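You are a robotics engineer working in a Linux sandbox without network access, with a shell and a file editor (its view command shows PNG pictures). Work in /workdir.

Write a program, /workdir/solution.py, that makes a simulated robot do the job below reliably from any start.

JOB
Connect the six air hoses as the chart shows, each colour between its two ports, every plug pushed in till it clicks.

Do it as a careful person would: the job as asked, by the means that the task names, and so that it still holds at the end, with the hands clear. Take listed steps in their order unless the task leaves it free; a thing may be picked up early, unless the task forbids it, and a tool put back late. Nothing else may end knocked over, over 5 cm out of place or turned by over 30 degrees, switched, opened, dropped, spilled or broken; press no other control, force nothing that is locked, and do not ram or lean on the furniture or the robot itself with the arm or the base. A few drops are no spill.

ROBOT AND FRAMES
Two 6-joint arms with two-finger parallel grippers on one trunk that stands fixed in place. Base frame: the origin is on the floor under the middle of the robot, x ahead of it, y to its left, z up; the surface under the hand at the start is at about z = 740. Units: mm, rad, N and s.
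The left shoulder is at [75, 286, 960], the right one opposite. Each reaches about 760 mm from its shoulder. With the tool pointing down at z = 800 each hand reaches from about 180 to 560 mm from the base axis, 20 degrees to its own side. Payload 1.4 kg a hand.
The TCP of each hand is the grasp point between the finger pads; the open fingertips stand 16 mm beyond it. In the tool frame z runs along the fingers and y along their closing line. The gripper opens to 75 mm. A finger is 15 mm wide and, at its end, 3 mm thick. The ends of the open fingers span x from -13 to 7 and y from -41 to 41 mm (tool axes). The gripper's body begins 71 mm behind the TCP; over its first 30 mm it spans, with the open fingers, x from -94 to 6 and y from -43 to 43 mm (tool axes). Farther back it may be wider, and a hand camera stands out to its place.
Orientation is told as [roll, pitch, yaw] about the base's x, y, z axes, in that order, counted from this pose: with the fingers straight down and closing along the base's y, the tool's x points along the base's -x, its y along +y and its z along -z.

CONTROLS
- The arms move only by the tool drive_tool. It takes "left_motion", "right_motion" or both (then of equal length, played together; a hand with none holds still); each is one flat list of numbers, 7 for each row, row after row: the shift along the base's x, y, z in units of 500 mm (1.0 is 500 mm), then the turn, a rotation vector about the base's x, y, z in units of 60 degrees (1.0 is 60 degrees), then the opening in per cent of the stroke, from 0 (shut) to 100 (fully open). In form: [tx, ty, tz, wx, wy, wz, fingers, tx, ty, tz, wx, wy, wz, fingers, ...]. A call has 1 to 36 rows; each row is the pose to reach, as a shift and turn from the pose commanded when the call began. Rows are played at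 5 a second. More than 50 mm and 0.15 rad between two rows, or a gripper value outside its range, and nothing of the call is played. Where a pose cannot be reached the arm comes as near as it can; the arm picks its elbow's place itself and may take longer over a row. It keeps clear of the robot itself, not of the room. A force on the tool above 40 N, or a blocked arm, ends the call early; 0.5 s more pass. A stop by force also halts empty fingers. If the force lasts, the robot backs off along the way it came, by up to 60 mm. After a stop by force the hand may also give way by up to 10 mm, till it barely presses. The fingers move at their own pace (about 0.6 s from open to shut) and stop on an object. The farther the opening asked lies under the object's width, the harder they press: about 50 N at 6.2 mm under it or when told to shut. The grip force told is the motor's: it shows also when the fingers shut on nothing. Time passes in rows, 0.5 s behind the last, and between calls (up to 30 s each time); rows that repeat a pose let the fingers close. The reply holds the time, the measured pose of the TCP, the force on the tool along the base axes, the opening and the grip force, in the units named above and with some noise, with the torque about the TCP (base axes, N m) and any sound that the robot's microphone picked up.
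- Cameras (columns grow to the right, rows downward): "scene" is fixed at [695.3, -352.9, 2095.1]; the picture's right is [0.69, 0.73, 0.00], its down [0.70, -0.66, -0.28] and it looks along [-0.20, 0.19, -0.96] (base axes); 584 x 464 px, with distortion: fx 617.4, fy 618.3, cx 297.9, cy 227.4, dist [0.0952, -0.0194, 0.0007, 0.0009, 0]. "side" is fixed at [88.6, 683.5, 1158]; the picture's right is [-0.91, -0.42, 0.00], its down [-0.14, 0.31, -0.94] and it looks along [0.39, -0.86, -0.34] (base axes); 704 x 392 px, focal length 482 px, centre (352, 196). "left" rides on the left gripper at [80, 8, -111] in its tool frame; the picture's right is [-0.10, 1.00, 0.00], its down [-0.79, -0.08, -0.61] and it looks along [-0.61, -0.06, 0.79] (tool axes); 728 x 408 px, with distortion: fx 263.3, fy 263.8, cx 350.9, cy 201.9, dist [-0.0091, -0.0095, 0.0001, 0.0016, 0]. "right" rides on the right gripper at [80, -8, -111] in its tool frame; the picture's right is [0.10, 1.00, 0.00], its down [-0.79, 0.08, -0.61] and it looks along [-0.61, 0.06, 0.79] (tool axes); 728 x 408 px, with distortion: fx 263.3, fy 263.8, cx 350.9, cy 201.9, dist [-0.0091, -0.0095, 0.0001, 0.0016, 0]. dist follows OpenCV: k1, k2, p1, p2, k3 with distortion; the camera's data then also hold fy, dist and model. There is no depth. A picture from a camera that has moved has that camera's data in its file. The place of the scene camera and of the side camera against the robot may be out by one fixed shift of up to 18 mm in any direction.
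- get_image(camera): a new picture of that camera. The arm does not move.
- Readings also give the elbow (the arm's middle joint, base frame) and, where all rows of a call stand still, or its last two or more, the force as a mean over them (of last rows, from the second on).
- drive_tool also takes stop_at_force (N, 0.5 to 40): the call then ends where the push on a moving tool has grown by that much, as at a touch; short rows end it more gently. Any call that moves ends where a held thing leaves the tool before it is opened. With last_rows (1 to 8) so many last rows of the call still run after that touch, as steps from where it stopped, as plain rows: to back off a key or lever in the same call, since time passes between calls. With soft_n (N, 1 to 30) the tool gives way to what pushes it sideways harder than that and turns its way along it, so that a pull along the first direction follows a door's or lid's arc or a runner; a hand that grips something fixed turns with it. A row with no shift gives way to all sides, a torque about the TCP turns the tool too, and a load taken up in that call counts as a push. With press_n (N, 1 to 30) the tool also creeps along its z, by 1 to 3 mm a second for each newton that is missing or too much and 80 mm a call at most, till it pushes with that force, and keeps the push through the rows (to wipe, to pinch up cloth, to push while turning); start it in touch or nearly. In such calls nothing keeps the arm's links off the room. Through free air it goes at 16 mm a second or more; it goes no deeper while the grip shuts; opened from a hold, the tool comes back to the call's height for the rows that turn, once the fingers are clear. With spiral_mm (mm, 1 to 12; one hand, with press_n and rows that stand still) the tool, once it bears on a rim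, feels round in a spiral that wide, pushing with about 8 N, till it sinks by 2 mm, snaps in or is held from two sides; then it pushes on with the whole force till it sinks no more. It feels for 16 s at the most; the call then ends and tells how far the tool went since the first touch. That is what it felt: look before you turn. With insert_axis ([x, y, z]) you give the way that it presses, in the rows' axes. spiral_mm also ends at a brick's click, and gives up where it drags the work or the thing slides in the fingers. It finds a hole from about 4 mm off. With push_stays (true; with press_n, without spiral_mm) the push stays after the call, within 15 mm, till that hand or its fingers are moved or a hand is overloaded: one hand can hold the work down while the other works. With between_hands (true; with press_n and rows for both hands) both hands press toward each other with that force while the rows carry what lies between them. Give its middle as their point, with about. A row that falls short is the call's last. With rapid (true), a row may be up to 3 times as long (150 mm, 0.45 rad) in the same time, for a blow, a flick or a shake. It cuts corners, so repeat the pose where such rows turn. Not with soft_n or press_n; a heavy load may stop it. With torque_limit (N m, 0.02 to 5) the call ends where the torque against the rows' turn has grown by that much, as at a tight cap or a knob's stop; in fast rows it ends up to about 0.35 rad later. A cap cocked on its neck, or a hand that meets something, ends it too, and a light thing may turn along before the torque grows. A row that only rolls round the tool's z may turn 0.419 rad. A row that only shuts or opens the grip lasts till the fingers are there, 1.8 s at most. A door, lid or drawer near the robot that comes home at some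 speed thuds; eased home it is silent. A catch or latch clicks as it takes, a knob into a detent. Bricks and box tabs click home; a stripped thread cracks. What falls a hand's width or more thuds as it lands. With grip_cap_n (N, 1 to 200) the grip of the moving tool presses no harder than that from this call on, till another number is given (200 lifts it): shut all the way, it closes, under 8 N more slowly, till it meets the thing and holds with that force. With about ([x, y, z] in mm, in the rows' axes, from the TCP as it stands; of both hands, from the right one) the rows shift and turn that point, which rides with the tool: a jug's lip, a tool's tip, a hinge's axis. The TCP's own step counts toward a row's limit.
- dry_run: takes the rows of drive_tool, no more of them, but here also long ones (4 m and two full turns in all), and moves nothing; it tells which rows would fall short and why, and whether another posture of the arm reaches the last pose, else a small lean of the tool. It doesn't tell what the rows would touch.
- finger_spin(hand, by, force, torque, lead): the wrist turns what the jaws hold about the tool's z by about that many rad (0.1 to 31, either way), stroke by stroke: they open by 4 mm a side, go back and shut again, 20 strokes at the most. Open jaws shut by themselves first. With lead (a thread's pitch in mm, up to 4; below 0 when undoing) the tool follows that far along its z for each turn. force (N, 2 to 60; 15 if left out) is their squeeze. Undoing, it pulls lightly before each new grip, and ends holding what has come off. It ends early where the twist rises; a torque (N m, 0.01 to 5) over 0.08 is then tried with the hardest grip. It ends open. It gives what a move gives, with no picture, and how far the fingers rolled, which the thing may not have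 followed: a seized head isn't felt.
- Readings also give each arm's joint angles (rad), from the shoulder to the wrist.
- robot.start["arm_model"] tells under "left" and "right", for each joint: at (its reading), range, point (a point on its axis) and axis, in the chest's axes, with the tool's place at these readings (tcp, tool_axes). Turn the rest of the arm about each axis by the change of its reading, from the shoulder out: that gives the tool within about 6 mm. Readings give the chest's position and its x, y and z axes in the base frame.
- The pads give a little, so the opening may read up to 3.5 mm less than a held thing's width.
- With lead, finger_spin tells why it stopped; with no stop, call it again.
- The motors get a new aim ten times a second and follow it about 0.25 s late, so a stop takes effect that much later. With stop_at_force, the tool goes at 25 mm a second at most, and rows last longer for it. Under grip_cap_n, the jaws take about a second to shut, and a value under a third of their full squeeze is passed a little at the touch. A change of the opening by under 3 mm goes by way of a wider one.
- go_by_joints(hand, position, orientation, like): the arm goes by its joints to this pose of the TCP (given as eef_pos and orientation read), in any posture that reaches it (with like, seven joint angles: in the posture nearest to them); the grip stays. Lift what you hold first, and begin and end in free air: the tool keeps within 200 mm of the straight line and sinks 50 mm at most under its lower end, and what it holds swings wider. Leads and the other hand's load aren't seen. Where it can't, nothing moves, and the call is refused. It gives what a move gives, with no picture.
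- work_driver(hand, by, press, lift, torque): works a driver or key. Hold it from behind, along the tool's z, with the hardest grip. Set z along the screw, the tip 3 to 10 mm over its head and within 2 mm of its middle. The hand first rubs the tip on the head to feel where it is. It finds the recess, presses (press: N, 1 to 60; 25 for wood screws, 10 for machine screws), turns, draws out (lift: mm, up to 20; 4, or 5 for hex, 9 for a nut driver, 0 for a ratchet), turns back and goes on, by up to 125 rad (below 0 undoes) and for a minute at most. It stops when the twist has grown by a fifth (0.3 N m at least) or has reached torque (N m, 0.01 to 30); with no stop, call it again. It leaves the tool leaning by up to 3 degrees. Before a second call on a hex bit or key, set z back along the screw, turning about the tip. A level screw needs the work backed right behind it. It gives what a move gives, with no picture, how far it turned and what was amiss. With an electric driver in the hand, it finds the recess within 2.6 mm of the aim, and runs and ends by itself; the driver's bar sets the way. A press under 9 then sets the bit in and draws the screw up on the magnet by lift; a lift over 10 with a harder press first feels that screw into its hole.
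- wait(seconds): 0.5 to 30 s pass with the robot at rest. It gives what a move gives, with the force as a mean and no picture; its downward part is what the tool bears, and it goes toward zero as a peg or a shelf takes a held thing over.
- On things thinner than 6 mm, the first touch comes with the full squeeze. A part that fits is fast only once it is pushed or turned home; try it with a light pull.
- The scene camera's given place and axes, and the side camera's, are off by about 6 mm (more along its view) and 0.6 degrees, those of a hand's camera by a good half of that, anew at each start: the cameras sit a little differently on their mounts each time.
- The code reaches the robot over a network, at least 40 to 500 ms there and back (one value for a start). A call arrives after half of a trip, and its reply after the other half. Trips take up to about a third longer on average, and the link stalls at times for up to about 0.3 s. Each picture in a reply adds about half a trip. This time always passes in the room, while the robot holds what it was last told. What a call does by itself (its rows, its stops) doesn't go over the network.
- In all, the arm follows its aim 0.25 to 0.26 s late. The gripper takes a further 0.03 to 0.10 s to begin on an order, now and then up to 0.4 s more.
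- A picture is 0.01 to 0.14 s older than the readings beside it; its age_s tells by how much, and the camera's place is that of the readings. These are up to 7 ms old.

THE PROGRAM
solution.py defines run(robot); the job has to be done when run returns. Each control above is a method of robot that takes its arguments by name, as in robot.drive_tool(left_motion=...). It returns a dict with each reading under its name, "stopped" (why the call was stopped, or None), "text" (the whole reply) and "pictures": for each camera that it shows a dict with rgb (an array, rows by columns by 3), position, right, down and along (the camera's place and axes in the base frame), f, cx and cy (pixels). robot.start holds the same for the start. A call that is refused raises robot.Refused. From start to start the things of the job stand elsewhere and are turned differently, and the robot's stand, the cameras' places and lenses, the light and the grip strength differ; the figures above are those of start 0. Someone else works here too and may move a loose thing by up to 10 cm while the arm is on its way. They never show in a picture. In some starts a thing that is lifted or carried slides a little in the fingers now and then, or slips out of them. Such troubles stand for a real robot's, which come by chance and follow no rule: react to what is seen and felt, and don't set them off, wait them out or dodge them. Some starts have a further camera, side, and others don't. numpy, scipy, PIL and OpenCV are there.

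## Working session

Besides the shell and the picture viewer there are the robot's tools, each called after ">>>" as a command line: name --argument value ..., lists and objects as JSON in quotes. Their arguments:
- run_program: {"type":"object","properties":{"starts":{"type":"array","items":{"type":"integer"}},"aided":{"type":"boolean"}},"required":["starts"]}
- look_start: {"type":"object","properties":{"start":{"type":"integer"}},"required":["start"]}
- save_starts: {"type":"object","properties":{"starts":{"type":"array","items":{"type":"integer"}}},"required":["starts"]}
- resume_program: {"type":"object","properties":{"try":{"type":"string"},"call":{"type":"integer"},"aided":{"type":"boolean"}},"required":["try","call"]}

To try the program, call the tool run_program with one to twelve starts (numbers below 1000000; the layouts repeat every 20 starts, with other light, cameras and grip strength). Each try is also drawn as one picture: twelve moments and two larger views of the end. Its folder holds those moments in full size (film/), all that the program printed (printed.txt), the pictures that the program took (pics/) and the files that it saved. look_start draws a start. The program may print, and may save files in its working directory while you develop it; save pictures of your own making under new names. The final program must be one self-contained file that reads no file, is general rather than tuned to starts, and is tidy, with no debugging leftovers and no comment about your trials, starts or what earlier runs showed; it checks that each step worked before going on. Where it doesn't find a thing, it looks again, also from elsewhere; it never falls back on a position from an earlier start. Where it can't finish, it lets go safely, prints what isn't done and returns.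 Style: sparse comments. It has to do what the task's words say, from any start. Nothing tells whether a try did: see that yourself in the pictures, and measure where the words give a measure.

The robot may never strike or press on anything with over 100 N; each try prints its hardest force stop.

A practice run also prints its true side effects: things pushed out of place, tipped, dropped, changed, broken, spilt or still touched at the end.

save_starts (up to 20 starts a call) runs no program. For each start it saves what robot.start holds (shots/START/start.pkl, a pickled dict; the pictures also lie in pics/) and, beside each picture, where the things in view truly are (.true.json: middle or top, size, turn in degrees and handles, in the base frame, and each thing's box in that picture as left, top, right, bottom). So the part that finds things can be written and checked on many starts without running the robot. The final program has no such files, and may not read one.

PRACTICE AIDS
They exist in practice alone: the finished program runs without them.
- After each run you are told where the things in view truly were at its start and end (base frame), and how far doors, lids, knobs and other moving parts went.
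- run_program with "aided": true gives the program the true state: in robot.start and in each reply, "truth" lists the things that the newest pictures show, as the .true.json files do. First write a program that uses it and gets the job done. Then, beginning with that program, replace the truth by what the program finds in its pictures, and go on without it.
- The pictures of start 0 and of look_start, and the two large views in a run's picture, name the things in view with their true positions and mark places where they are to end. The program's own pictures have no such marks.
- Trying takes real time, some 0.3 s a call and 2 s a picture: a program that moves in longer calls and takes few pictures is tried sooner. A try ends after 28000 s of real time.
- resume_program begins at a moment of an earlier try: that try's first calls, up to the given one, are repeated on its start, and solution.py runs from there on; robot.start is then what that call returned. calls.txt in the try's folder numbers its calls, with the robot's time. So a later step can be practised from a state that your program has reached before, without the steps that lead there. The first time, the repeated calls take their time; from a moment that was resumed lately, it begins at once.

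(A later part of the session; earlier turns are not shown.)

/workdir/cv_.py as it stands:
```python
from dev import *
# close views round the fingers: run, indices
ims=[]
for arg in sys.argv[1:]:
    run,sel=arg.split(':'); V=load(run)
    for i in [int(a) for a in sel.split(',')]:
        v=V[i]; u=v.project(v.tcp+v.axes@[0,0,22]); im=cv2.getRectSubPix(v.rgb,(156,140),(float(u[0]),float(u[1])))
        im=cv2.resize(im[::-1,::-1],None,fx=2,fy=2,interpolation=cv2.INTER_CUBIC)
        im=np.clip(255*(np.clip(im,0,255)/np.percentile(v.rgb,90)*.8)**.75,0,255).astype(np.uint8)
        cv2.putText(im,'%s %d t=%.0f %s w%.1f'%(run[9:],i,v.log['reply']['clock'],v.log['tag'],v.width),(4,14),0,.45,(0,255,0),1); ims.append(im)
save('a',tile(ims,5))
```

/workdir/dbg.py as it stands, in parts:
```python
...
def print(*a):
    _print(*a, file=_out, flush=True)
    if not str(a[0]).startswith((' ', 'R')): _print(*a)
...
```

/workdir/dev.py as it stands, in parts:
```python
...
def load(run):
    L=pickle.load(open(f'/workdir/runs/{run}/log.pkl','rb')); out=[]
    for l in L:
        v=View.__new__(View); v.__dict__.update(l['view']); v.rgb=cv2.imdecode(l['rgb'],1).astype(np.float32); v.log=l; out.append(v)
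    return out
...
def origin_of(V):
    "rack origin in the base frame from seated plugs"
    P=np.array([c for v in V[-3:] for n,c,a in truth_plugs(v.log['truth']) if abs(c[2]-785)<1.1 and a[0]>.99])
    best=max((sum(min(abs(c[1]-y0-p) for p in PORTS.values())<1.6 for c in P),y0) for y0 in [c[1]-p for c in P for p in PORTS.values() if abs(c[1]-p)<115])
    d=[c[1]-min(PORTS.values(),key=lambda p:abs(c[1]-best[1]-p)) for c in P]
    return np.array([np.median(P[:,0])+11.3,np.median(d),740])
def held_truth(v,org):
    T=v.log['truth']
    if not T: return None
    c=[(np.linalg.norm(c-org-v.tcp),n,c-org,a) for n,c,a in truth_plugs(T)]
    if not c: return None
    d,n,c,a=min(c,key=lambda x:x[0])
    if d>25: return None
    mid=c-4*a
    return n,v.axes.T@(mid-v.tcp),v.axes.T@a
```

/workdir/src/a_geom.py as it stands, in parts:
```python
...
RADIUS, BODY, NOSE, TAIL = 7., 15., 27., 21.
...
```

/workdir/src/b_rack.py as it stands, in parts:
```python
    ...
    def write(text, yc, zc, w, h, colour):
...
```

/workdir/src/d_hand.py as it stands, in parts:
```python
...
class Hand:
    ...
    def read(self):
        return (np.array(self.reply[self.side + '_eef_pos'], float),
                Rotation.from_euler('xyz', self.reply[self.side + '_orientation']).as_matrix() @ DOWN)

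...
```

>>> run_program --starts '[0,1,9,14,6,7,8,11]' --aided true

```text
start 0: the program ran to its end; ended at 1860 s after 1507 calls; force stops 1, the hardest at 44 N; side effects: air black hose4 is still touched; picture: runs/007_start0/film.png
truly, at the start (base frame, mm): red air hose middle [322.0, 211.0, 744.0]; red hose plug middle [418.0, 152.0, 747.0], turned -104.0 degrees; red hose plug middle [434.0, 220.0, 747.0], turned -104.0 degrees; blue air hose middle [301.0, 8.0, 745.0]; blue hose plug middle [398.0, -40.0, 759.0], turned -95.0 degrees; blue hose plug middle [415.0, 42.0, 747.0], turned -89.0 degrees; black air hose middle [391.0, -68.0, 749.0]; black hose plug middle [484.0, -34.0, 749.0], turned 96.0 degrees; black hose plug middle [471.0, -1.0, 747.0], turned 141.0 degrees; blue air hose middle [359.0, -74.0, 747.0]; blue hose plug middle [463.0, -109.0, 747.0], turned -127.0 degrees; blue hose plug middle [432.0, -156.0, 747.0], turned -120.0 degrees; black air hose middle [293.0, -281.0, 744.0]; black hose plug middle [393.0, -232.0, 747.0], turned -80.0 degrees; black hose plug middle [402.0, -285.0, 747.0], turned -75.0 degrees; yellow air hose middle [282.0, -355.0, 745.0]
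truly, at the end (base frame, mm): red air hose middle [443.0, 107.0, 771.0]; red hose plug middle [533.0, -10.0, 784.0], turned -90.0 degrees; red hose plug middle [534.0, 200.0, 785.0], turned -89.0 degrees; blue air hose middle [436.0, 41.0, 774.0]; blue hose plug middle [533.0, -47.0, 784.0], turned -87.0 degrees; blue hose plug middle [534.0, 134.0, 785.0], turned -88.0 degrees; black air hose middle [426.0, -130.0, 787.0]; black hose plug middle [532.0, -154.0, 784.0], turned 91.0 degrees; black hose plug middle [419.0, -12.0, 751.0], turned -152.0 degrees; blue air hose middle [411.0, -40.0, 764.0]; blue hose plug middle [402.0, 39.0, 749.0], turned 167.0 degrees; blue hose plug middle [534.0, -117.0, 784.0], turned 86.0 degrees; black air hose middle [290.0, 338.0, 879.0]; black hose plug middle [405.0, 351.0, 964.0], turned -147.0 degrees; black hose plug middle [252.0, 311.0, 696.0], turned 177.0 degrees; yellow air hose middle [439.0, -296.0, 769.0]
solution.py:1196: RuntimeWarning: invalid value encountered in scalar subtract
  plans.append((cost + min(plan[0] - plan[1] for plan in plans if plan[2]), cost, False, plug, port, grasp, hand))
Not done: no black plug is in port B.
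Not done: no black plug is in port IN.
Not done: no blue plug is in port OPEN.
Not done: no black plug is in port SHUT.

start 1: the program ran to its end; ended at 1068 s after 723 calls; force stops 0; side effects: none; picture: runs/007_start1/film.png
truly, at the start (base frame, mm): red air hose middle [393.0, 273.0, 744.0]; red hose plug middle [497.0, 231.0, 747.0], turned -94.0 degrees; red hose plug middle [502.0, 301.0, 747.0], turned -94.0 degrees; blue air hose middle [304.0, 109.0, 744.0]; blue hose plug middle [415.0, 89.0, 747.0], turned -82.0 degrees; blue hose plug middle [405.0, 159.0, 747.0], turned -82.0 degrees; black air hose middle [348.0, -68.0, 744.0]; black hose plug middle [455.0, -82.0, 747.0], turned -80.0 degrees; black hose plug middle [453.0, -38.0, 747.0], turned -91.0 degrees; blue air hose middle [400.0, -24.0, 749.0]; blue hose plug middle [488.0, -72.0, 747.0], turned 74.0 degrees; blue hose plug middle [461.0, -106.0, 759.0], turned 26.0 degrees; black air hose middle [344.0, -232.0, 746.0]; black hose plug middle [439.0, -174.0, 747.0], turned -76.0 degrees; black hose plug middle [454.0, -228.0, 748.0], turned -71.0 degrees; yellow air hose middle [409.0, -284.0, 750.0]
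truly, at the end (base frame, mm): red air hose middle [439.0, 145.0, 773.0]; red hose plug middle [534.0, 41.0, 785.0], turned -92.0 degrees; red hose plug middle [534.0, 249.0, 785.0], turned -87.0 degrees; blue air hose middle [436.0, 95.0, 769.0]; blue hose plug middle [534.0, 4.0, 785.0], turned -91.0 degrees; blue hose plug middle [534.0, 185.0, 785.0], turned -90.0 degrees; black air hose middle [430.0, -152.0, 766.0]; black hose plug middle [534.0, -205.0, 785.0], turned -91.0 degrees; black hose plug middle [534.0, -104.0, 785.0], turned -90.0 degrees; blue air hose middle [440.0, -175.0, 769.0]; blue hose plug middle [533.0, -284.0, 784.0], turned 87.0 degrees; blue hose plug middle [533.0, -69.0, 784.0], turned 93.0 degrees; black air hose middle [421.0, -79.0, 768.0]; black hose plug middle [534.0, -32.0, 785.0], turned -89.0 degrees; black hose plug middle [516.0, -148.0, 749.0], turned -104.0 degrees; yellow air hose middle [441.0, -253.0, 774.0]
solution.py:1196: RuntimeWarning: invalid value encountered in scalar subtract
  plans.append((cost + min(plan[0] - plan[1] for plan in plans if plan[2]), cost, False, plug, port, grasp, hand))
Not done: no black plug is in port IN.

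start 9: the program ran to its end; ended at 503 s after 377 calls; force stops 0; side effects: none; picture: runs/007_start9/film.png
truly, at the start (base frame, mm): red air hose middle [272.0, 281.0, 744.0]; red hose plug middle [364.0, 218.0, 747.0], turned -106.0 degrees; red hose plug middle [383.0, 285.0, 747.0], turned -106.0 degrees; blue air hose middle [296.0, 172.0, 744.0]; blue hose plug middle [379.0, 97.0, 747.0], turned -114.0 degrees; blue hose plug middle [408.0, 160.0, 747.0], turned -114.0 degrees; black air hose middle [306.0, -40.0, 744.0]; black hose plug middle [417.0, -25.0, 747.0], turned -65.0 degrees; black hose plug middle [386.0, 37.0, 747.0], turned -64.0 degrees; blue air hose middle [301.0, -136.0, 744.0]; blue hose plug middle [400.0, -81.0, 747.0], turned -79.0 degrees; blue hose plug middle [412.0, -150.0, 747.0], turned -80.0 degrees; black air hose middle [271.0, -248.0, 744.0]; black hose plug middle [374.0, -203.0, 747.0], turned -84.0 degrees; black hose plug middle [381.0, -273.0, 747.0], turned -84.0 degrees; yellow air hose middle [298.0, -399.0, 744.0]
truly, at the end (base frame, mm): red air hose middle [390.0, 134.0, 777.0]; red hose plug middle [483.0, 40.0, 785.0], turned -90.0 degrees; red hose plug middle [484.0, 249.0, 785.0], turned -87.0 degrees; blue air hose middle [387.0, 109.0, 773.0]; blue hose plug middle [484.0, 5.0, 785.0], turned -93.0 degrees; blue hose plug middle [484.0, 185.0, 785.0], turned -90.0 degrees; black air hose middle [381.0, 36.0, 769.0]; black hose plug middle [484.0, -32.0, 785.0], turned -90.0 degrees; black hose plug middle [484.0, 105.0, 785.0], turned -90.0 degrees; blue air hose middle [391.0, -175.0, 770.0]; blue hose plug middle [484.0, -68.0, 785.0], turned -89.0 degrees; blue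 hose plug middle [484.0, -285.0, 785.0], turned -91.0 degrees; black air hose middle [380.0, -157.0, 766.0]; black hose plug middle [484.0, -104.0, 785.0], turned -90.0 degrees; black hose plug middle [483.0, -205.0, 784.0], turned -90.0 degrees; yellow air hose middle [388.0, -245.0, 774.0]

start 14: the program ran to its end; ended at 537 s after 403 calls; force stops 0; side effects: none; picture: runs/007_start14/film.png
truly, at the start (base frame, mm): red air hose middle [308.0, 344.0, 749.0]; red hose plug middle [416.0, 362.0, 748.0], turned -61.0 degrees; red hose plug middle [392.0, 418.0, 747.0], turned -66.0 degrees; blue air hose middle [314.0, 321.0, 744.0]; blue hose plug middle [382.0, 233.0, 747.0], turned -122.0 degrees; blue hose plug middle [428.0, 297.0, 747.0], turned -119.0 degrees; black air hose middle [332.0, 116.0, 744.0]; black hose plug middle [442.0, 111.0, 747.0], turned -74.0 degrees; black hose plug middle [427.0, 176.0, 747.0], turned -76.0 degrees; blue air hose middle [301.0, 11.0, 746.0]; blue hose plug middle [404.0, 16.0, 747.0], turned 103.0 degrees; blue hose plug middle [397.0, -19.0, 749.0], turned 61.0 degrees; black air hose middle [321.0, -138.0, 749.0]; black hose plug middle [383.0, -44.0, 748.0], turned -54.0 degrees; black hose plug middle [435.0, -110.0, 747.0], turned -59.0 degrees; yellow air hose middle [338.0, -132.0, 744.0]
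truly, at the end (base frame, mm): red air hose middle [390.0, 288.0, 772.0]; red hose plug middle [483.0, 190.0, 784.0], turned -90.0 degrees; red hose plug middle [484.0, 399.0, 785.0], turned -87.0 degrees; blue air hose middle [390.0, 259.0, 766.0]; blue hose plug middle [483.0, 155.0, 786.0], turned -94.0 degrees; blue hose plug middle [484.0, 335.0, 785.0], turned -90.0 degrees; black air hose middle [381.0, 187.0, 772.0]; black hose plug middle [484.0, 118.0, 785.0], turned -90.0 degrees; black hose plug middle [484.0, 255.0, 785.0], turned -90.0 degrees; blue air hose middle [390.0, -25.0, 778.0]; blue hose plug middle [483.0, -134.0, 785.0], turned 87.0 degrees; blue hose plug middle [484.0, 81.0, 785.0], turned 93.0 degrees; black air hose middle [379.0, 2.0, 773.0]; black hose plug middle [484.0, 46.0, 785.0], turned -90.0 degrees; black hose plug middle [483.0, -55.0, 785.0], turned -91.0 degrees; yellow air hose middle [390.0, -96.0, 773.0]

start 6: the program ran to its end; ended at 592 s after 486 calls; force stops 0; side effects: none; picture: runs/007_start6/film.png
truly, at the start (base frame, mm): red air hose middle [367.0, 385.0, 744.0]; red hose plug middle [476.0, 356.0, 747.0], turned -87.0 degrees; red hose plug middle [472.0, 426.0, 747.0], turned -87.0 degrees; blue air hose middle [293.0, 224.0, 744.0]; blue hose plug middle [393.0, 173.0, 747.0], turned -99.0 degrees; blue hose plug middle [403.0, 242.0, 747.0], turned -99.0 degrees; black air hose middle [341.0, 137.0, 744.0]; black hose plug middle [416.0, 65.0, 747.0], turned -126.0 degrees; black hose plug middle [457.0, 122.0, 747.0], turned -126.0 degrees; blue air hose middle [381.0, 48.0, 746.0]; blue hose plug middle [490.0, 54.0, 747.0], turned -103.0 degrees; blue hose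 plug middle [474.0, -14.0, 747.0], turned -103.0 degrees; black air hose middle [325.0, -145.0, 744.0]; black hose plug middle [431.0, -110.0, 747.0], turned -90.0 degrees; black hose plug middle [432.0, -180.0, 747.0], turned -90.0 degrees; yellow air hose middle [320.0, -279.0, 744.0]
truly, at the end (base frame, mm): red air hose middle [439.0, 246.0, 772.0]; red hose plug middle [534.0, 141.0, 785.0], turned -93.0 degrees; red hose plug middle [534.0, 349.0, 785.0], turned -87.0 degrees; blue air hose middle [435.0, 195.0, 769.0]; blue hose plug middle [534.0, 104.0, 785.0], turned -91.0 degrees; blue hose plug middle [534.0, 285.0, 785.0], turned -89.0 degrees; black air hose middle [432.0, 125.0, 773.0]; black hose plug middle [534.0, 68.0, 785.0], turned -91.0 degrees; black hose plug middle [534.0, 205.0, 785.0], turned -90.0 degrees; blue air hose middle [440.0, -73.0, 774.0]; blue hose plug middle [534.0, 31.0, 785.0], turned -87.0 degrees; blue hose plug middle [534.0, -185.0, 785.0], turned -91.0 degrees; black air hose middle [434.0, -75.0, 768.0]; black hose plug middle [534.0, -4.0, 785.0], turned -89.0 degrees; black hose plug middle [534.0, -105.0, 785.0], turned -89.0 degrees; yellow air hose middle [439.0, -142.0, 772.0]

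start 7: the program ran to its end; ended at 1025 s after 657 calls; force stops 1, the hardest at 43 N; side effects: none; picture: runs/007_start7/film.png
truly, at the start (base frame, mm): red air hose middle [260.0, 194.0, 743.0]; red hose plug middle [356.0, 234.0, 747.0], turned 97.0 degrees; red hose plug middle [362.0, 215.0, 747.0], turned 118.0 degrees; blue air hose middle [376.0, 206.0, 744.0]; blue hose plug middle [466.0, 138.0, 747.0], turned -109.0 degrees; blue hose plug middle [489.0, 205.0, 747.0], turned -109.0 degrees; black air hose middle [352.0, 56.0, 744.0]; black hose plug middle [442.0, -15.0, 747.0], turned -111.0 degrees; black hose plug middle [462.0, 51.0, 747.0], turned -111.0 degrees; blue air hose middle [354.0, -75.0, 744.0]; blue hose plug middle [465.0, -59.0, 747.0], turned -100.0 degrees; blue hose plug middle [453.0, -128.0, 747.0], turned -100.0 degrees; black air hose middle [337.0, -248.0, 744.0]; black hose plug middle [444.0, -212.0, 747.0], turned -89.0 degrees; black hose plug middle [444.0, -282.0, 747.0], turned -89.0 degrees; yellow air hose middle [393.0, -394.0, 744.0]
truly, at the end (base frame, mm): red air hose middle [439.0, 145.0, 779.0]; red hose plug middle [534.0, 250.0, 785.0], turned 91.0 degrees; red hose plug middle [534.0, 41.0, 785.0], turned 88.0 degrees; blue air hose middle [435.0, 96.0, 769.0]; blue hose plug middle [534.0, 5.0, 785.0], turned -92.0 degrees; blue hose plug middle [534.0, 185.0, 784.0], turned -89.0 degrees; black air hose middle [432.0, 35.0, 766.0]; black hose plug middle [534.0, -32.0, 785.0], turned -90.0 degrees; black hose plug middle [534.0, 105.0, 784.0], turned -89.0 degrees; blue air hose middle [440.0, -177.0, 769.0]; blue hose plug middle [533.0, -69.0, 785.0], turned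 -87.0 degrees; blue hose plug middle [533.0, -284.0, 784.0], turned -91.0 degrees; black air hose middle [431.0, -160.0, 769.0]; black hose plug middle [534.0, -104.0, 785.0], turned -90.0 degrees; black hose plug middle [533.0, -205.0, 785.0], turned -90.0 degrees; yellow air hose middle [439.0, -252.0, 774.0]

start 8: the program ran to its end; ended at 455 s after 383 calls; force stops 0; side effects: none; picture: runs/007_start8/film.png
truly, at the start (base frame, mm): red air hose middle [274.0, 349.0, 743.0]; red hose plug middle [372.0, 294.0, 747.0], turned -101.0 degrees; red hose plug middle [385.0, 363.0, 747.0], turned -101.0 degrees; blue air hose middle [272.0, 225.0, 746.0]; blue hose plug middle [378.0, 206.0, 748.0], turned -82.0 degrees; blue hose plug middle [377.0, 244.0, 747.0], turned -98.0 degrees; black air hose middle [370.0, 193.0, 744.0]; black hose plug middle [477.0, 162.0, 747.0], turned -87.0 degrees; black hose plug middle [476.0, 233.0, 747.0], turned -88.0 degrees; blue air hose middle [332.0, 68.0, 744.0]; blue hose plug middle [444.0, 71.0, 747.0], turned -107.0 degrees; blue hose plug middle [424.0, 4.0, 747.0], turned -107.0 degrees; black air hose middle [316.0, -81.0, 744.0]; black hose plug middle [423.0, -48.0, 747.0], turned -91.0 degrees; black hose plug middle [422.0, -118.0, 747.0], turned -91.0 degrees; yellow air hose middle [328.0, -202.0, 744.0]
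truly, at the end (base frame, mm): red air hose middle [449.0, 296.0, 775.0]; red hose plug middle [534.0, 399.0, 785.0], turned -88.0 degrees; red hose plug middle [534.0, 191.0, 785.0], turned -94.0 degrees; blue air hose middle [434.0, 246.0, 771.0]; blue hose plug middle [532.0, 155.0, 785.0], turned -93.0 degrees; blue hose plug middle [534.0, 334.0, 785.0], turned -88.0 degrees; black air hose middle [432.0, 186.0, 767.0]; black hose plug middle [534.0, 118.0, 785.0], turned -89.0 degrees; black hose plug middle [534.0, 255.0, 785.0], turned -90.0 degrees; blue air hose middle [441.0, -25.0, 771.0]; blue hose plug middle [534.0, 82.0, 785.0], turned -89.0 degrees; blue hose plug middle [534.0, -134.0, 785.0], turned -92.0 degrees; black air hose middle [430.0, -7.0, 767.0]; black hose plug middle [534.0, 46.0, 785.0], turned -90.0 degrees; black hose plug middle [534.0, -55.0, 785.0], turned -90.0 degrees; yellow air hose middle [438.0, -95.0, 776.0]

start 11: the program ran to its end; ended at 655 s after 551 calls; force stops 0; side effects: none; picture: runs/007_start11/film.png
truly, at the start (base frame, mm): red air hose middle [272.0, 258.0, 743.0]; red hose plug middle [381.0, 232.0, 747.0], turned -85.0 degrees; red hose plug middle [376.0, 302.0, 747.0], turned -86.0 degrees; blue air hose middle [378.0, 176.0, 744.0]; blue hose plug middle [485.0, 142.0, 747.0], turned -89.0 degrees; blue hose plug middle [484.0, 212.0, 747.0], turned -89.0 degrees; black air hose middle [370.0, -36.0, 744.0]; black hose plug middle [474.0, -4.0, 747.0], turned -54.0 degrees; black hose plug middle [445.0, 48.0, 747.0], turned -59.0 degrees; blue air hose middle [350.0, -142.0, 744.0]; blue hose plug middle [454.0, -151.0, 747.0], turned -112.0 degrees; blue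 hose plug middle [453.0, -181.0, 747.0], turned -96.0 degrees; black air hose middle [260.0, -155.0, 746.0]; black hose plug middle [368.0, -151.0, 747.0], turned -103.0 degrees; black hose plug middle [363.0, -184.0, 747.0], turned -90.0 degrees; yellow air hose middle [334.0, -271.0, 744.0]
truly, at the end (base frame, mm): red air hose middle [441.0, 135.0, 771.0]; red hose plug middle [534.0, 40.0, 784.0], turned -89.0 degrees; red hose plug middle [534.0, 249.0, 785.0], turned -88.0 degrees; blue air hose middle [438.0, 111.0, 768.0]; blue hose plug middle [533.0, 5.0, 785.0], turned -94.0 degrees; blue hose plug middle [534.0, 185.0, 785.0], turned -90.0 degrees; black air hose middle [429.0, -155.0, 773.0]; black hose plug middle [534.0, -205.0, 785.0], turned -90.0 degrees; black hose plug middle [534.0, -104.0, 785.0], turned -90.0 degrees; blue air hose middle [442.0, -176.0, 769.0]; blue hose plug middle [534.0, -68.0, 785.0], turned -89.0 degrees; blue hose plug middle [534.0, -285.0, 785.0], turned -91.0 degrees; black air hose middle [431.0, 37.0, 770.0]; black hose plug middle [534.0, 105.0, 785.0], turned -90.0 degrees; black hose plug middle [534.0, -32.0, 785.0], turned -90.0 degrees; yellow air hose middle [439.0, -246.0, 772.0]
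```

```bash
cd /workdir; for s in 9 14 6 7 8 11 1 0; do echo "== $s"; grep "^R " runs/007_start$s/debug.txt | sed 's/^R //; s/cost //; s/connect//; s/  */ /g' | tr '\n' '|'; echo; done
```

```text
== 9
AIR l 0.0 in t=74 |P l 0.5 in t=110 |OUT l 0.0 in t=146 |A l 3.3 in t=186 |B r 0.0 in t=226 |IN l 0.4 in t=268 |FEED r 0.0 in t=305 |V r 0.6 in t=340 |C r 0.0 in t=376 |OPEN r 3.8 in t=412 |SHUT r 0.9 in t=446 |D r 2.5 in t=482 |
== 14
AIR l 0.0 in t=74 |P l 0.0 in t=109 |OUT l 0.0 in t=145 |A l 5.5 in t=185 |IN l 3.5 in t=224 |B l 0.0 in t=260 |FEED r 0.0 FAILED t=285 |OPEN r 0.2 in t=322 |C l 0.0 in t=362 |D r 0.5 in t=400 |SHUT r 5.1 in t=445 |FEED r 0.3 in t=479 |V r 6.4 in t=515 |
== 6
AIR l 0.0 in t=66 |P l 0.6 FAILED t=131 |P l 0.4 in t=163 |OUT l 6.0 move t=186 |IN l 0.9 in t=218 |B l 0.2 FAILED t=241 |B l 0.3 in t=275 |FEED r 0.0 in t=309 |V r 0.0 in t=342 |OPEN r 0.0 in t=384 |C l 0.2 in t=422 |SHUT r 2.6 in t=456 |D r 1.3 in t=488 |OUT l 0.0 in t=521 |A l 2.4 FAILED t=543 |A l 6.3 in t=576 |
== 7
P l 4.3 MISSED FAILED t=72 |OUT l 0.0 in t=116 |A r 8.2 move t=154 |A l 7.9 in t=206 |B r 1.2 in t=258 |IN l 0.4 in t=308 |FEED r 0.0 in t=351 |V r 0.6 FAILED t=434 |V r 2.0 in t=476 |C r 0.0 in t=517 |OPEN r 8.4 move t=549 |OPEN r 13.1 move t=582 |OPEN r 4.2 in t=625 |later ('black', 'D', 'SHUT') 8.8|P l 4.2 in t=680 |AIR l 0.0 in t=721 |SHUT r 9.2 move t=754 |SHUT r 0.0 in t=796 |D r 11.4 move t=831 POP|bare OPEN|OPEN r 15.0 MISSED FAILED t=883 |OPEN r 16.4 move t=913 |D r 5.2 in t=959 |OPEN r 0.5 in t=1000 |
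== 8
AIR l 0.0 in t=66 |P l 2.4 in t=97 |A l 0.7 in t=129 |OUT l 7.6 in t=164 |IN l 2.1 in t=198 |B l 7.3 in t=232 |FEED r 0.0 in t=265 |V r 0.6 in t=297 |C l 0.0 in t=333 |OPEN r 1.6 in t=372 |SHUT r 2.5 in t=403 |D l 2.4 in t=437 |
== 11
AIR l 0.3 in t=68 |P l 16.4 in t=134 |OUT l 2.9 in t=175 |A l 1.6 in t=210 |FEED r 0.0 in t=288 |V r 0.0 in t=321 |C r 2.5 in t=355 |OPEN r 5.0 in t=390 |SHUT r 0.5 FAILED t=411 |SHUT r 0.0 in t=496 |D r 0.6 in t=530 |IN r 12.4 move t=566 |IN l 0.5 in t=605 |B l 0.3 in t=639 |
== 1
AIR l 0.0 in t=86 |P l 0.6 in t=126 |A l 5.0 in t=170 |OUT l 0.6 in t=216 |later ('yellow', 'V', 'FEED') 8.0|OPEN r 3.0 in t=337 |C r 1.0 in t=389 |D r 0.0 in t=432 |SHUT r 0.0 in t=472 |B r 11.2 in t=528 |later ('black', 'B', 'IN') inf|later ('black', 'B', 'IN') inf|later ('black', 'B', 'IN') inf|later ('black', 'B', 'IN') inf|later ('black', 'B', 'IN') inf|FEED r 6.8 in t=648 |V r 1.1 FAILED t=710 |bare FEED|later ('black', 'B', 'IN') inf|later ('black', 'B', 'IN') inf|FEED r 4.3 MISSED FAILED t=911 |later ('black', 'B', 'IN') inf|V r 0.0 in t=967 |FEED r 8.6 move t=1002 |FEED r 0.8 in t=1044 |
== 0
AIR l 0.0 in t=74 |P l 0.0 in t=110 |OUT l 5.2 FAILED t=145 |later ('black', 'B', 'IN') 11.6|FEED r 0.9 in t=191 |V r 0.0 in t=227 |OPEN r 0.0 in t=264 |C r 12.6 move t=292 POP|bare OPEN|D r -0.0 in t=350 |SHUT r 8.7 move MISSED t=406 |SHUT r 8.3 move t=469 |SHUT r 2.7 MISSED FAILED t=526 |SHUT r 13.4 move t=603 |OUT l 0.0 in t=765 |A r 10.3 move t=797 |A l 25.1 FAILED t=880 |A l 9.4 FAILED t=925 |A l 20.6 move t=958 |A r 0.1 in t=1001 |C r 5.1 in t=1096 |later ('blue', 'C', 'OPEN') inf|later ('blue', 'C', 'OPEN') inf|later ('blue', 'C', 'OPEN') inf|later ('blue', 'C', 'OPEN') inf|later ('blue', 'C', 'OPEN') inf|later ('blue', 'C', 'OPEN') inf|IN r 2.2 in t=1270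 |B r 0.0 in t=1315 |later ('blue', 'C', 'OPEN') inf|SHUT l 13.7 move t=1361 POP|bare IN|bare B|later ('blue', 'C', 'OPEN') inf|
```

```bash
cd /workdir && cat > fl.py <<'E'
import sys,re
# print the log of one attempt: run, end time of the attempt
run=sys.argv[1]; L=open(f'runs/{run}/debug.txt').read().split('\n')
for t in sys.argv[2].split(','):
    e=[i for i,l in enumerate(L) if l.startswith('R ') and 't=%s '%t in l+' '][0]
    s=max([i for i in range(e) if L[i].startswith('R ')]+[0])
    full=len(sys.argv)>3
    for l in L[s+1:e+1]:
        if full or not l.startswith('  '): print(l[:230])
        elif 'stopped' in l or 'heard' in l or 'left the' in l: print('   ',l[2:30],l[l.index(' w '):][:200])
    print('   looks',[int(m[1]) for l in L[s+1:e] for m in [re.match(r'  look (\d+)',l)] if m])
E
python fl.py 007_start14 285; python fl.py 007_start6 131,241,543; python fl.py 007_start11 411; python fl.py 007_start7 434; python fl.py 007_start0 145
```

```text
 loose [array([ -53.99, -261.01,    7.  ,    0.04,    0.  ,    0.81]), array([ -55.17, -188.55,    7.  ,    0.11,    0.  ,    0.79])]
 plan FEED right part [ -53.99 -261.01    7.      0.04    0.  ] score 0.81 cost 0.0 met 0.0 hit 0.0 in 0.0 -10 28.0 0 24 0 False entry [0. 0. 0.]
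 plan V right part [ -55.17 -188.55    7.      0.11    0.  ] score 0.79 cost 9.3 met 5.5 hit 0.4 in 0.4 -10 28.0 -14 21 3 False entry [-0.66  5.96  0.  ]
 refit [ -53.06 -261.02    7.      0.05    0.  ] 0.84
 refit [ -52.85 -260.87    7.      0.05    0.  ] 0.80
 short [-0.24 -0.82  0.57]
 width 12.2
 nose [-26.68   0.    25.66]
    drive call 211 t=282.1 right  w 0.0 46.2 {'step': 25} stopped in row 9 (right hand): the held thing left the tool; the commanded pose is now the ['heard: thud']
R FEED r cost 0.0 connect  FAILED t=285 
   looks [68, 69, 70, 71, 72, 73, 74]
 loose [array([-29.34, 249.34,   7.  ,   0.1 ,   0.  ,   0.7 ])]
 mate 0.2566003502186724 [-29.34 249.34   7.     0.1    0.  ] 0.6975884416986677
 plan P left part [-29.34 249.34   7.     0.1    0.  ] score 0.70 cost 0.6 met 0.0 hit 0.0 in 0.0 -10 34 0 24 0 False entry [0. 0. 0.]
 refit [-29.08 249.15   7.     0.11   0.  ] 0.75
 refit [-29.01 248.98   7.     0.11   0.  ] 0.79
 short [1.15 0.29 0.  ]
 width 12.6
 nose [-25.94   0.    29.15]
 nose at [-2.58 -0.7   0.62]
 entered [ 2.59  0.68 -1.04]
 nose at [-3.75 -0.04  2.44]
 entered [2.73 1.12 0.81]
 nose at [-4.75 -0.28 -2.08]
 entered [ 3.29  1.72 -4.85]
 nose at [-2.32  1.2   0.23]
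 entered [ 2.5   3.   -1.03]
 nose at [-4.06 -3.91  0.22]
 entered [ 2.56 -0.89 -0.9 ]
 spot [-98. 150.   7.   0.   0.]
R P l cost 0.6 connect  FAILED t=131 
   looks [23, 24, 25, 26, 27, 28, 29, 30, 31, 32, 33, 34, 35, 36, 37, 38, 39]
 loose [array([-118.23, -158.57,    7.  ,   -0.09,    0.  ,    0.73]), array([-117.81, -228.57,    7.  ,   -0.11,    0.  ,    0.73]), array([-131.63,    2.73,    7.  ,   -1.08,    0.  ,    0.73])]
 mate 0.27400325557876487 [-131.63    2.73    7.     -1.08    0.  ] 0.7299867988428625
 plan B left part [-131.63    2.73    7.     -1.08    0.  ] score 0.73 cost 0.2 met 0.2 hit 0.0 in -0.0 -10 28.0 0 24 0 False entry [0. 0. 0.]
 refit [-130.66    2.92    7.     -1.12    0.  ] 0.74
 refit [-130.15    3.23    7.     -1.18    0.  ] 0.69
 short [0.98 0.62 0.52]
 width 12.6
 nose [-28.42   0.    25.8 ]
    drive call 197 t=237.9 left   w 0.0 38.8 {'step': 25} stopped in row 9 (left hand): the held thing left the tool; the commanded pose is now the  
R B l cost 0.2 connect  FAILED t=241 
   looks [65, 66, 67, 68, 69, 70, 71]
 loose [array([-93.5 ,  96.42,   8.21,  -0.77,  -0.06,   0.56])]
 mate 0.20394939898041392 [-93.5   96.42   8.21  -0.77  -0.06] 0.5645930748407779
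 plan A left part [-93.5   96.42   8.21  -0.77  -0.06] score 0.56 cost 2.4 met 1.6 hit 0.0 in 0.0 -10 28.0 0 21 -3 False entry [0. 0. 0.]
 refit [-92.86  96.87   7.    -0.79   0.  ] 0.55
 refit [-92.05  96.71   7.    -0.79   0.  ] 0.55
 short [ 0.88 -0.84  2.06]
 width 12.6
 nose [-28.11   0.    25.39]
    drive call 440 t=540.2 left   w 0.0 39.1 {'step': 25} stopped in row 8 (left hand): the held thing left the tool; the commanded pose is now the  
R A l cost 2.4 connect  FAILED t=543 
   looks [144, 145, 146, 147, 148, 149, 150]
 loose [array([-73.74,  44.22,   7.  ,   0.63,   0.  ,   0.75]), array([-103.74,   95.29,    7.  ,    0.58,    0.  ,    0.74]), array([-177.72, -201.53,    7.  ,   -0.73,    0.  ,    0.69])]
 plan SHUT right part [-73.74  44.22   7.     0.63   0.  ] score 0.75 cost 0.5 met 0.1 hit 0.0 in 0.0 -13 28.0 0 24 0 False entry [0. 0. 0.]
 plan D right part [-103.74   95.29    7.      0.58    0.  ] score 0.74 cost 4.3 met 1.3 hit 0.0 in 1.9 -13 28.0 0 21 3 False entry [ -0.11 -21.63   0.  ]
 plan SHUT right part [-177.72 -201.53    7.     -0.73    0.  ] score 0.69 cost 5.8 met 2.9 hit 0.0 in 1.4 -10 34 0 21 -3 False entry [-0.98 16.94  0.  ]
 refit [-73.62  43.53   7.     0.64   0.  ] 0.60
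 refit [-73.55  44.07   7.     0.61   0.  ] 0.43
 short [-0.49  0.26 -0.16]
 width 12.3
 nose [-31.65   0.    27.11]
    drive call 345 t=408.9 right  w 0.0 41.8 {'step': 25} stopped in row 10 (right hand): the held thing left the tool; the commanded pose is now th 
R SHUT r cost 0.5 connect  FAILED t=411 
   looks [120, 121, 122, 123, 124, 125, 126]
 loose [array([ -30.28, -246.95,    7.  ,   -0.06,    0.  ,    0.82])]
 mate 0.24175802623050957 [ -30.28 -246.95    7.     -0.06    0.  ] 0.818403870004262
 plan V right part [ -30.28 -246.95    7.     -0.06    0.  ] score 0.82 cost 0.6 met 0.0 hit 0.0 in 0.0 -10 34 0 24 0 False entry [0. 0. 0.]
 refit [ -29.88 -246.74    7.     -0.07    0.  ] 0.86
 refit [ -29.52 -246.46    7.     -0.06    0.  ] 0.75
 short [ 0.13 -0.65 -0.84]
 width 12.6
 nose [-26.34   0.    29.4 ]
 nose at [-2.18  0.44  0.35]
 entered [ 3.95 -1.34 -1.1 ]
 nose at [-1.77  2.05  1.8 ]
 entered [ 3.97 -1.07  1.79]
 nose at [-2.5   1.06 -2.03]
 entered [ 3.8  -1.91 -2.9 ]
 nose at [-3.54  2.77  0.7 ]
 entered [ 3.86  0.6  -1.03]
 nose at [-2.12 -2.84  1.41]
 entered [ 3.74 -4.36 -1.06]
 spot [ -98. -126.    7.    0.    0.]
R V r cost 0.6 connect  FAILED t=434 
   looks [72, 73, 74, 75, 76, 77, 78, 79, 80, 81, 82, 83, 84, 85, 86, 87, 88]
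 loose [array([-150.14,   60.58,   20.65,   -0.08,    0.02,    0.76]), array([-84.49,  -6.55,   8.08,  -0.65,  -0.07,   0.74]), array([-115.39,  -53.47,    8.53,   -0.56,   -0.02,    0.72]), array([-133.6 ,  142.03,    8.12,   -0.
 plan A right part [-150.14   60.58   20.65   -0.08    0.02] score 0.76 cost 8.1 met 6.4 hit 0.0 in 1.3 -10 28.0 0 18 0 False entry [ -1.49 -17.94   0.  ]
 plan OUT left part [-133.6   142.03    8.12   -0.     -0.06] score 0.61 cost 5.2 met 1.5 hit 0.0 in 1.4 -13 28.0 14 21 -3 False entry [ -6. -12.   0.]
 refit [-133.1   142.11    7.      0.05    0.  ] 0.73
 refit [-132.54  141.76    7.      0.04    0.  ] 0.74
 short [ 0.77 -0.44  2.81]
 width 12.4
 nose [-30.02   0.    30.5 ]
 spot [-98. 199.   7.   0.   0.]
R OUT l cost 5.2 connect  FAILED t=145 
   looks [32, 33, 34, 35, 36, 37, 38, 39]
```

```bash
cd /workdir && python - <<'E'
s=open('dev.py').read()
s=s.replace("""    mid=c-4*a
    return n""","""    if a@v.axes[:,0]>0: a=-a
    mid=c-3.3*a
    return n""").replace("abs(c[2]-785)<1.1 and a[0]>.99","abs(c[2]-785)<1.1 and abs(a[0])>.99").replace("for v in V[-3:] for n,c,a","for v in V[-8:] for n,c,a")
open('dev.py','w').write(s)
E
cat > m16.py <<'E'
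from dev import *
import re
A=[]
for run in sys.argv[1:]:
    V=load(run); org=origin_of(V); print(run,org)
    L=open(f'runs/{run}/debug.txt').read().split('\n')
    noses={}
    for l in L:
        m=re.match(r'  look (\d+)',l)
        if m: k=int(m[1])
        if l.startswith(' nose ['): noses[k]=np.array([float(a) for a in l[7:-1].split()])
    for k,nose in noses.items():
        out=''; big=False
        for j in (k,k+1,k+2):
            if j>k and not V[j].log['tag'].startswith('insert'): break
            h=held_truth(V[j],org)
            if h:
                d=h[1]+NOSE*h[2]-nose; big|=np.linalg.norm(d)>2.3
                if j==k+2: A.append(V[j].axes@d)
                out+=' | %s p%5.1f y%5.1f'%(np.round(d,1),np.degrees(np.arctan2(h[2][2],-h[2][0])),np.degrees(np.arcsin(h[2][1])))
        if big: print(k,V[k+1].log['tag'][7:],nose,out)
A=np.array(A); print(len(A),np.percentile(A,[5,25,50,75,95],axis=0))
E
python m16.py 007_start{9,14,6,7,8,11,1,0}; python cv_.py 007_start6:27,28,29,30,31 007_start7:76,77,78,79,80 007_start0:36,37,38,39
```

```text
007_start9 [495.3 -50.  740. ]
110 SHUT [-27.22   0.    26.86]  | [-0.1 -0.9 -2.1] p 23.1 y -0.5 | [ 1.5 -0.1  1.2] p 33.9 y -0.1 | [ 2.  -0.1  2.3] p 35.3 y  0.0
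007_start14 [495.3 100.  740. ]
20 AIR [-28.8    0.    26.56]  | [ 1.9  0.  -1.1] p 27.0 y  0.5 | [ 1.7  0.9 -2.8] p 27.0 y  1.1 | [ 1.7  0.2 -2.5] p 27.1 y  1.0
99 D [-29.17   0.    26.71]  | [-2.4 -0.1 -0.8] p 26.2 y -0.6 | [-2.  -0.1 -1.1] p 26.2 y  0.4 | [-2.4 -0.2 -0.5] p 26.1 y -0.1
108 SHUT [-24.77   0.    29.4 ]  | [-2.6 -1.7 -2.4] p 29.9 y -2.0 | [-3.4 -1.1 -3.1] p 29.2 y -1.9 | [-2.6 -1.2 -2.7] p 29.2 y -1.9
007_start6 [545.3  50.  740. ]
29 P [-25.94   0.    29.15]  | [1.  1.  0.2] p 34.2 y  0.1 | [ 6.2 -1.4  7.9] p 60.2 y -2.3 | [ 6.2 -1.4  8.3] p 60.2 y -1.7
46 P [-29.06   0.    25.24]  | [-2.1 -0.9 -3.6] p 17.0 y -1.1 | [ 1.3 -0.5  0.6] p 31.2 y -0.2 | [ 0.9 -0.2  0.4] p 30.9 y  0.1
71  [-28.42   0.    25.8 ]  | [-0.2 -2.4  1.6] p 28.9 y -0.7
78 B [-32.2    0.    28.03]  | [-0.5 -2.5  1. ] p 28.2 y -1.5 | [-1.1 -1.1  0.2] p 28.0 y -1.8 | [-1.5 -0.7  0.7] p 28.0 y -1.1
105 OPEN [-26.98   0.    25.09]  | [-0.9 -0.1  1.7] p 29.2 y  0.3 | [-1.5  0.4  2.4] p 29.3 y  0.4 | [-1.5  0.7  1.9] p 29.1 y  0.7
114 C [-30.56   0.    26.24]  | [-1.4  0.3  0.5] p 20.6 y -0.9 | [ 1.7 -1.5  3.8] p 32.6 y -2.7 | [ 1.1 -1.6  4.1] p 32.0 y -2.8
132 D [-24.43   0.    29.72]  | [-1.7  0.9  2.2] p 35.6 y  0.6 | [-1.2  0.4  2. ] p 34.4 y  0.6 | [-2.   0.4  1.5] p 33.6 y  0.7
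157 A [-28.88   0.    29.44]  | [-0.8 -0.7  1.5] p 28.4 y -0.8 | [-1.9 -0.5  1.9] p 28.5 y -0.8 | [-2.  -0.7  1.9] p 27.9 y -1.1
007_start7 [545.3 -50.  740. ]
127 OPEN [-31.15   0.    27.57]  | [ -3.3  -1.7 -10.6] p -4.0 y -3.2 | [-1.2  0.1  1.9] p 29.8 y  0.0 | [-1.3  0.1  1.6] p 30.2 y  0.8
212 OPEN [-27.33   0.    25.65]  | [-2.1 -0.7 -4.7] p 14.8 y -1.1 | [1.2 1.2 1.7] p 30.6 y  3.2 | [1.1 1.3 2.6] p 34.0 y  3.3
007_start8 [545.3 100.  740. ]
20 AIR [-29.92   0.    27.09]  | [ 1.6  0.  -1. ] p 28.1 y  0.6 | [ 2.   0.1 -1.5] p 29.4 y  0.3 | [ 1.5 -0.5 -2.4] p 28.2 y -0.3
38 A [-27.22   0.    25.68]  | [-1.8 -0.1 -2.4] p 17.9 y -0.3 | [ 0.  -0.2  1.6] p 30.3 y -0.2 | [ 0.1 -0.2  1. ] p 30.0 y -0.0
65 B [-34.48   0.    33.93]  | [ 2.5  1.1 -0.2] p 32.9 y  2.0 | [2.8 1.4 1.2] p 35.4 y  2.5 | [2.3 1.3 1.1] p 35.0 y  2.2
119 D [-27.53   0.    28.5 ]  | [-1.7  0.6  1.4] p 28.0 y  1.6 | [-2.4  0.6  1.8] p 29.5 y  1.5 | [-2.3  1.1  1.8] p 27.8 y  0.9
007_start11 [545.3 -50.  740. ]
29 P [-28.15   0.    32.65]  | [-2.9  2.5  0.8] p 32.7 y  5.1 | [-2.6  3.3  2.7] p 36.3 y  5.3 | [-3.1  3.5  1.4] p 34.8 y  4.8
57 A [-28.45   0.    25.51]  | [-0.4 -0.1  1.2] p 28.4 y -0.3 | [2.2 1.4 4.4] p 37.4 y  2.6 | [2.1 1.3 5.2] p 39.4 y  2.9
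157 SHUT [-29.47   0.    26.  ]  | [-1.6  0.1  1.2] p 28.1 y -1.4 | [-1.6 -0.8  0.5] p 27.6 y -1.2 | [-2.2 -0.4  0.8] p 27.8 y -1.1
166 D [-31.77   0.    27.49]  | [-1.4  1.5  1.4] p 28.3 y  0.4 | [-1.8  0.2  0. ] p 26.5 y  0.9 | [-0.9  0.1  0.7] p 28.1 y  0.8
007_start1 [545.3 -50.  740. ]
84 OPEN [-25.59   0.    29.43]  | [-1.5 -0.6  2.1] p 28.0 y  0.2 | [-1.1  0.1  1.9] p 28.7 y -0.2 | [-1.6  0.1  2.1] p 28.5 y -0.1
93 C [-27.7    0.    30.87]  | [ 1.5 -3.   4.4] p 41.9 y -4.9 | [ 1.3 -1.   4.3] p 41.5 y -2.9 | [ 1.7 -1.4  4.5] p 42.3 y -3.1
104 D [-29.01   0.    25.94]  | [-1.7 -0.3  1. ] p 28.1 y -0.8 | [-1.6 -0.4  0.3] p 28.1 y  0.0 | [-2.1 -0.5  1.3] p 28.2 y  0.0
122 B [-28.2    0.    25.61]  | [-2.6  0.3  1.8] p 25.2 y  0.3 | [-2.7 -0.   2.9] p 29.3 y -0.1 | [-1.9 -0.4  4.1] p 31.2 y  0.0
007_start0 [ 544.8 -100.   740. ]
20 AIR [-28.43   0.    25.1 ]  | [1.2 0.1 1.4] p 28.0 y  0.0 | [ 0.  -0.9  2.7] p 29.1 y -0.3 | [ 0.1 -0.2  2. ] p 28.1 y -0.1
92 D [-29.06   0.    25.87]  | [-1.8  0.7  1.8] p 27.2 y  0.3 | [-1.9  0.4  1.1] p 27.1 y  0.6 | [-1.6 -0.4  1.1] p 26.9 y  0.1
249 A [-30.18   0.    26.5 ]  | [ 0.1 -1.1  6.4] p 27.1 y -1.5 | [ 0.1 -1.5  5.5] p 26.2 y -1.7 | [ 0.5 -1.1  6.6] p 29.0 y -1.8
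266 A [-27.38   0.    32.11]  | [ 9.  1. -1.] p 34.9 y -1.7 | [ 5.8 -1.5 -1.4] p 33.8 y -3.1 | [ 5.4 -1.6 -1.9] p 33.8 y -2.4
282 A [-27.62   0.    25.25]  | [-1.8 -0.2 -0.7] p 24.2 y -1.1 | [-1.8 -0.3 -0.6] p 24.1 y -1.6 | [-2.1 -0.5 -0.9] p 24.0 y -1.0
315 C [-30.01   0.    24.51]  | [-1.8 -0.3  1.4] p 24.5 y  0.1 | [-2.   0.2  1.2] p 25.1 y  0.2 | [-2.2 -0.2  0.1] p 24.8 y -0.2
380 IN [-26.76   0.    25.63]  | [-1.5  1.7  1.7] p 25.6 y  1.1 | [-0.5  0.3  2.7] p 30.9 y  0.9 | [-1.4 -0.4  2.5] p 31.1 y -0.1
389 B [-27.92   0.    24.76]  | [1.4 0.3 1.8] p 29.6 y  1.2 | [1.3 0.1 2.4] p 29.8 y  0.8 | [0.7 0.7 2.2] p 29.9 y  1.1
82 [[-1.28 -1.21 -4.04]
 [ 0.02 -0.43 -0.89]
 [ 0.75 -0.07 -0.11]
 [ 1.58  0.29  0.51]
 [ 2.61  1.05  1.46]]
```

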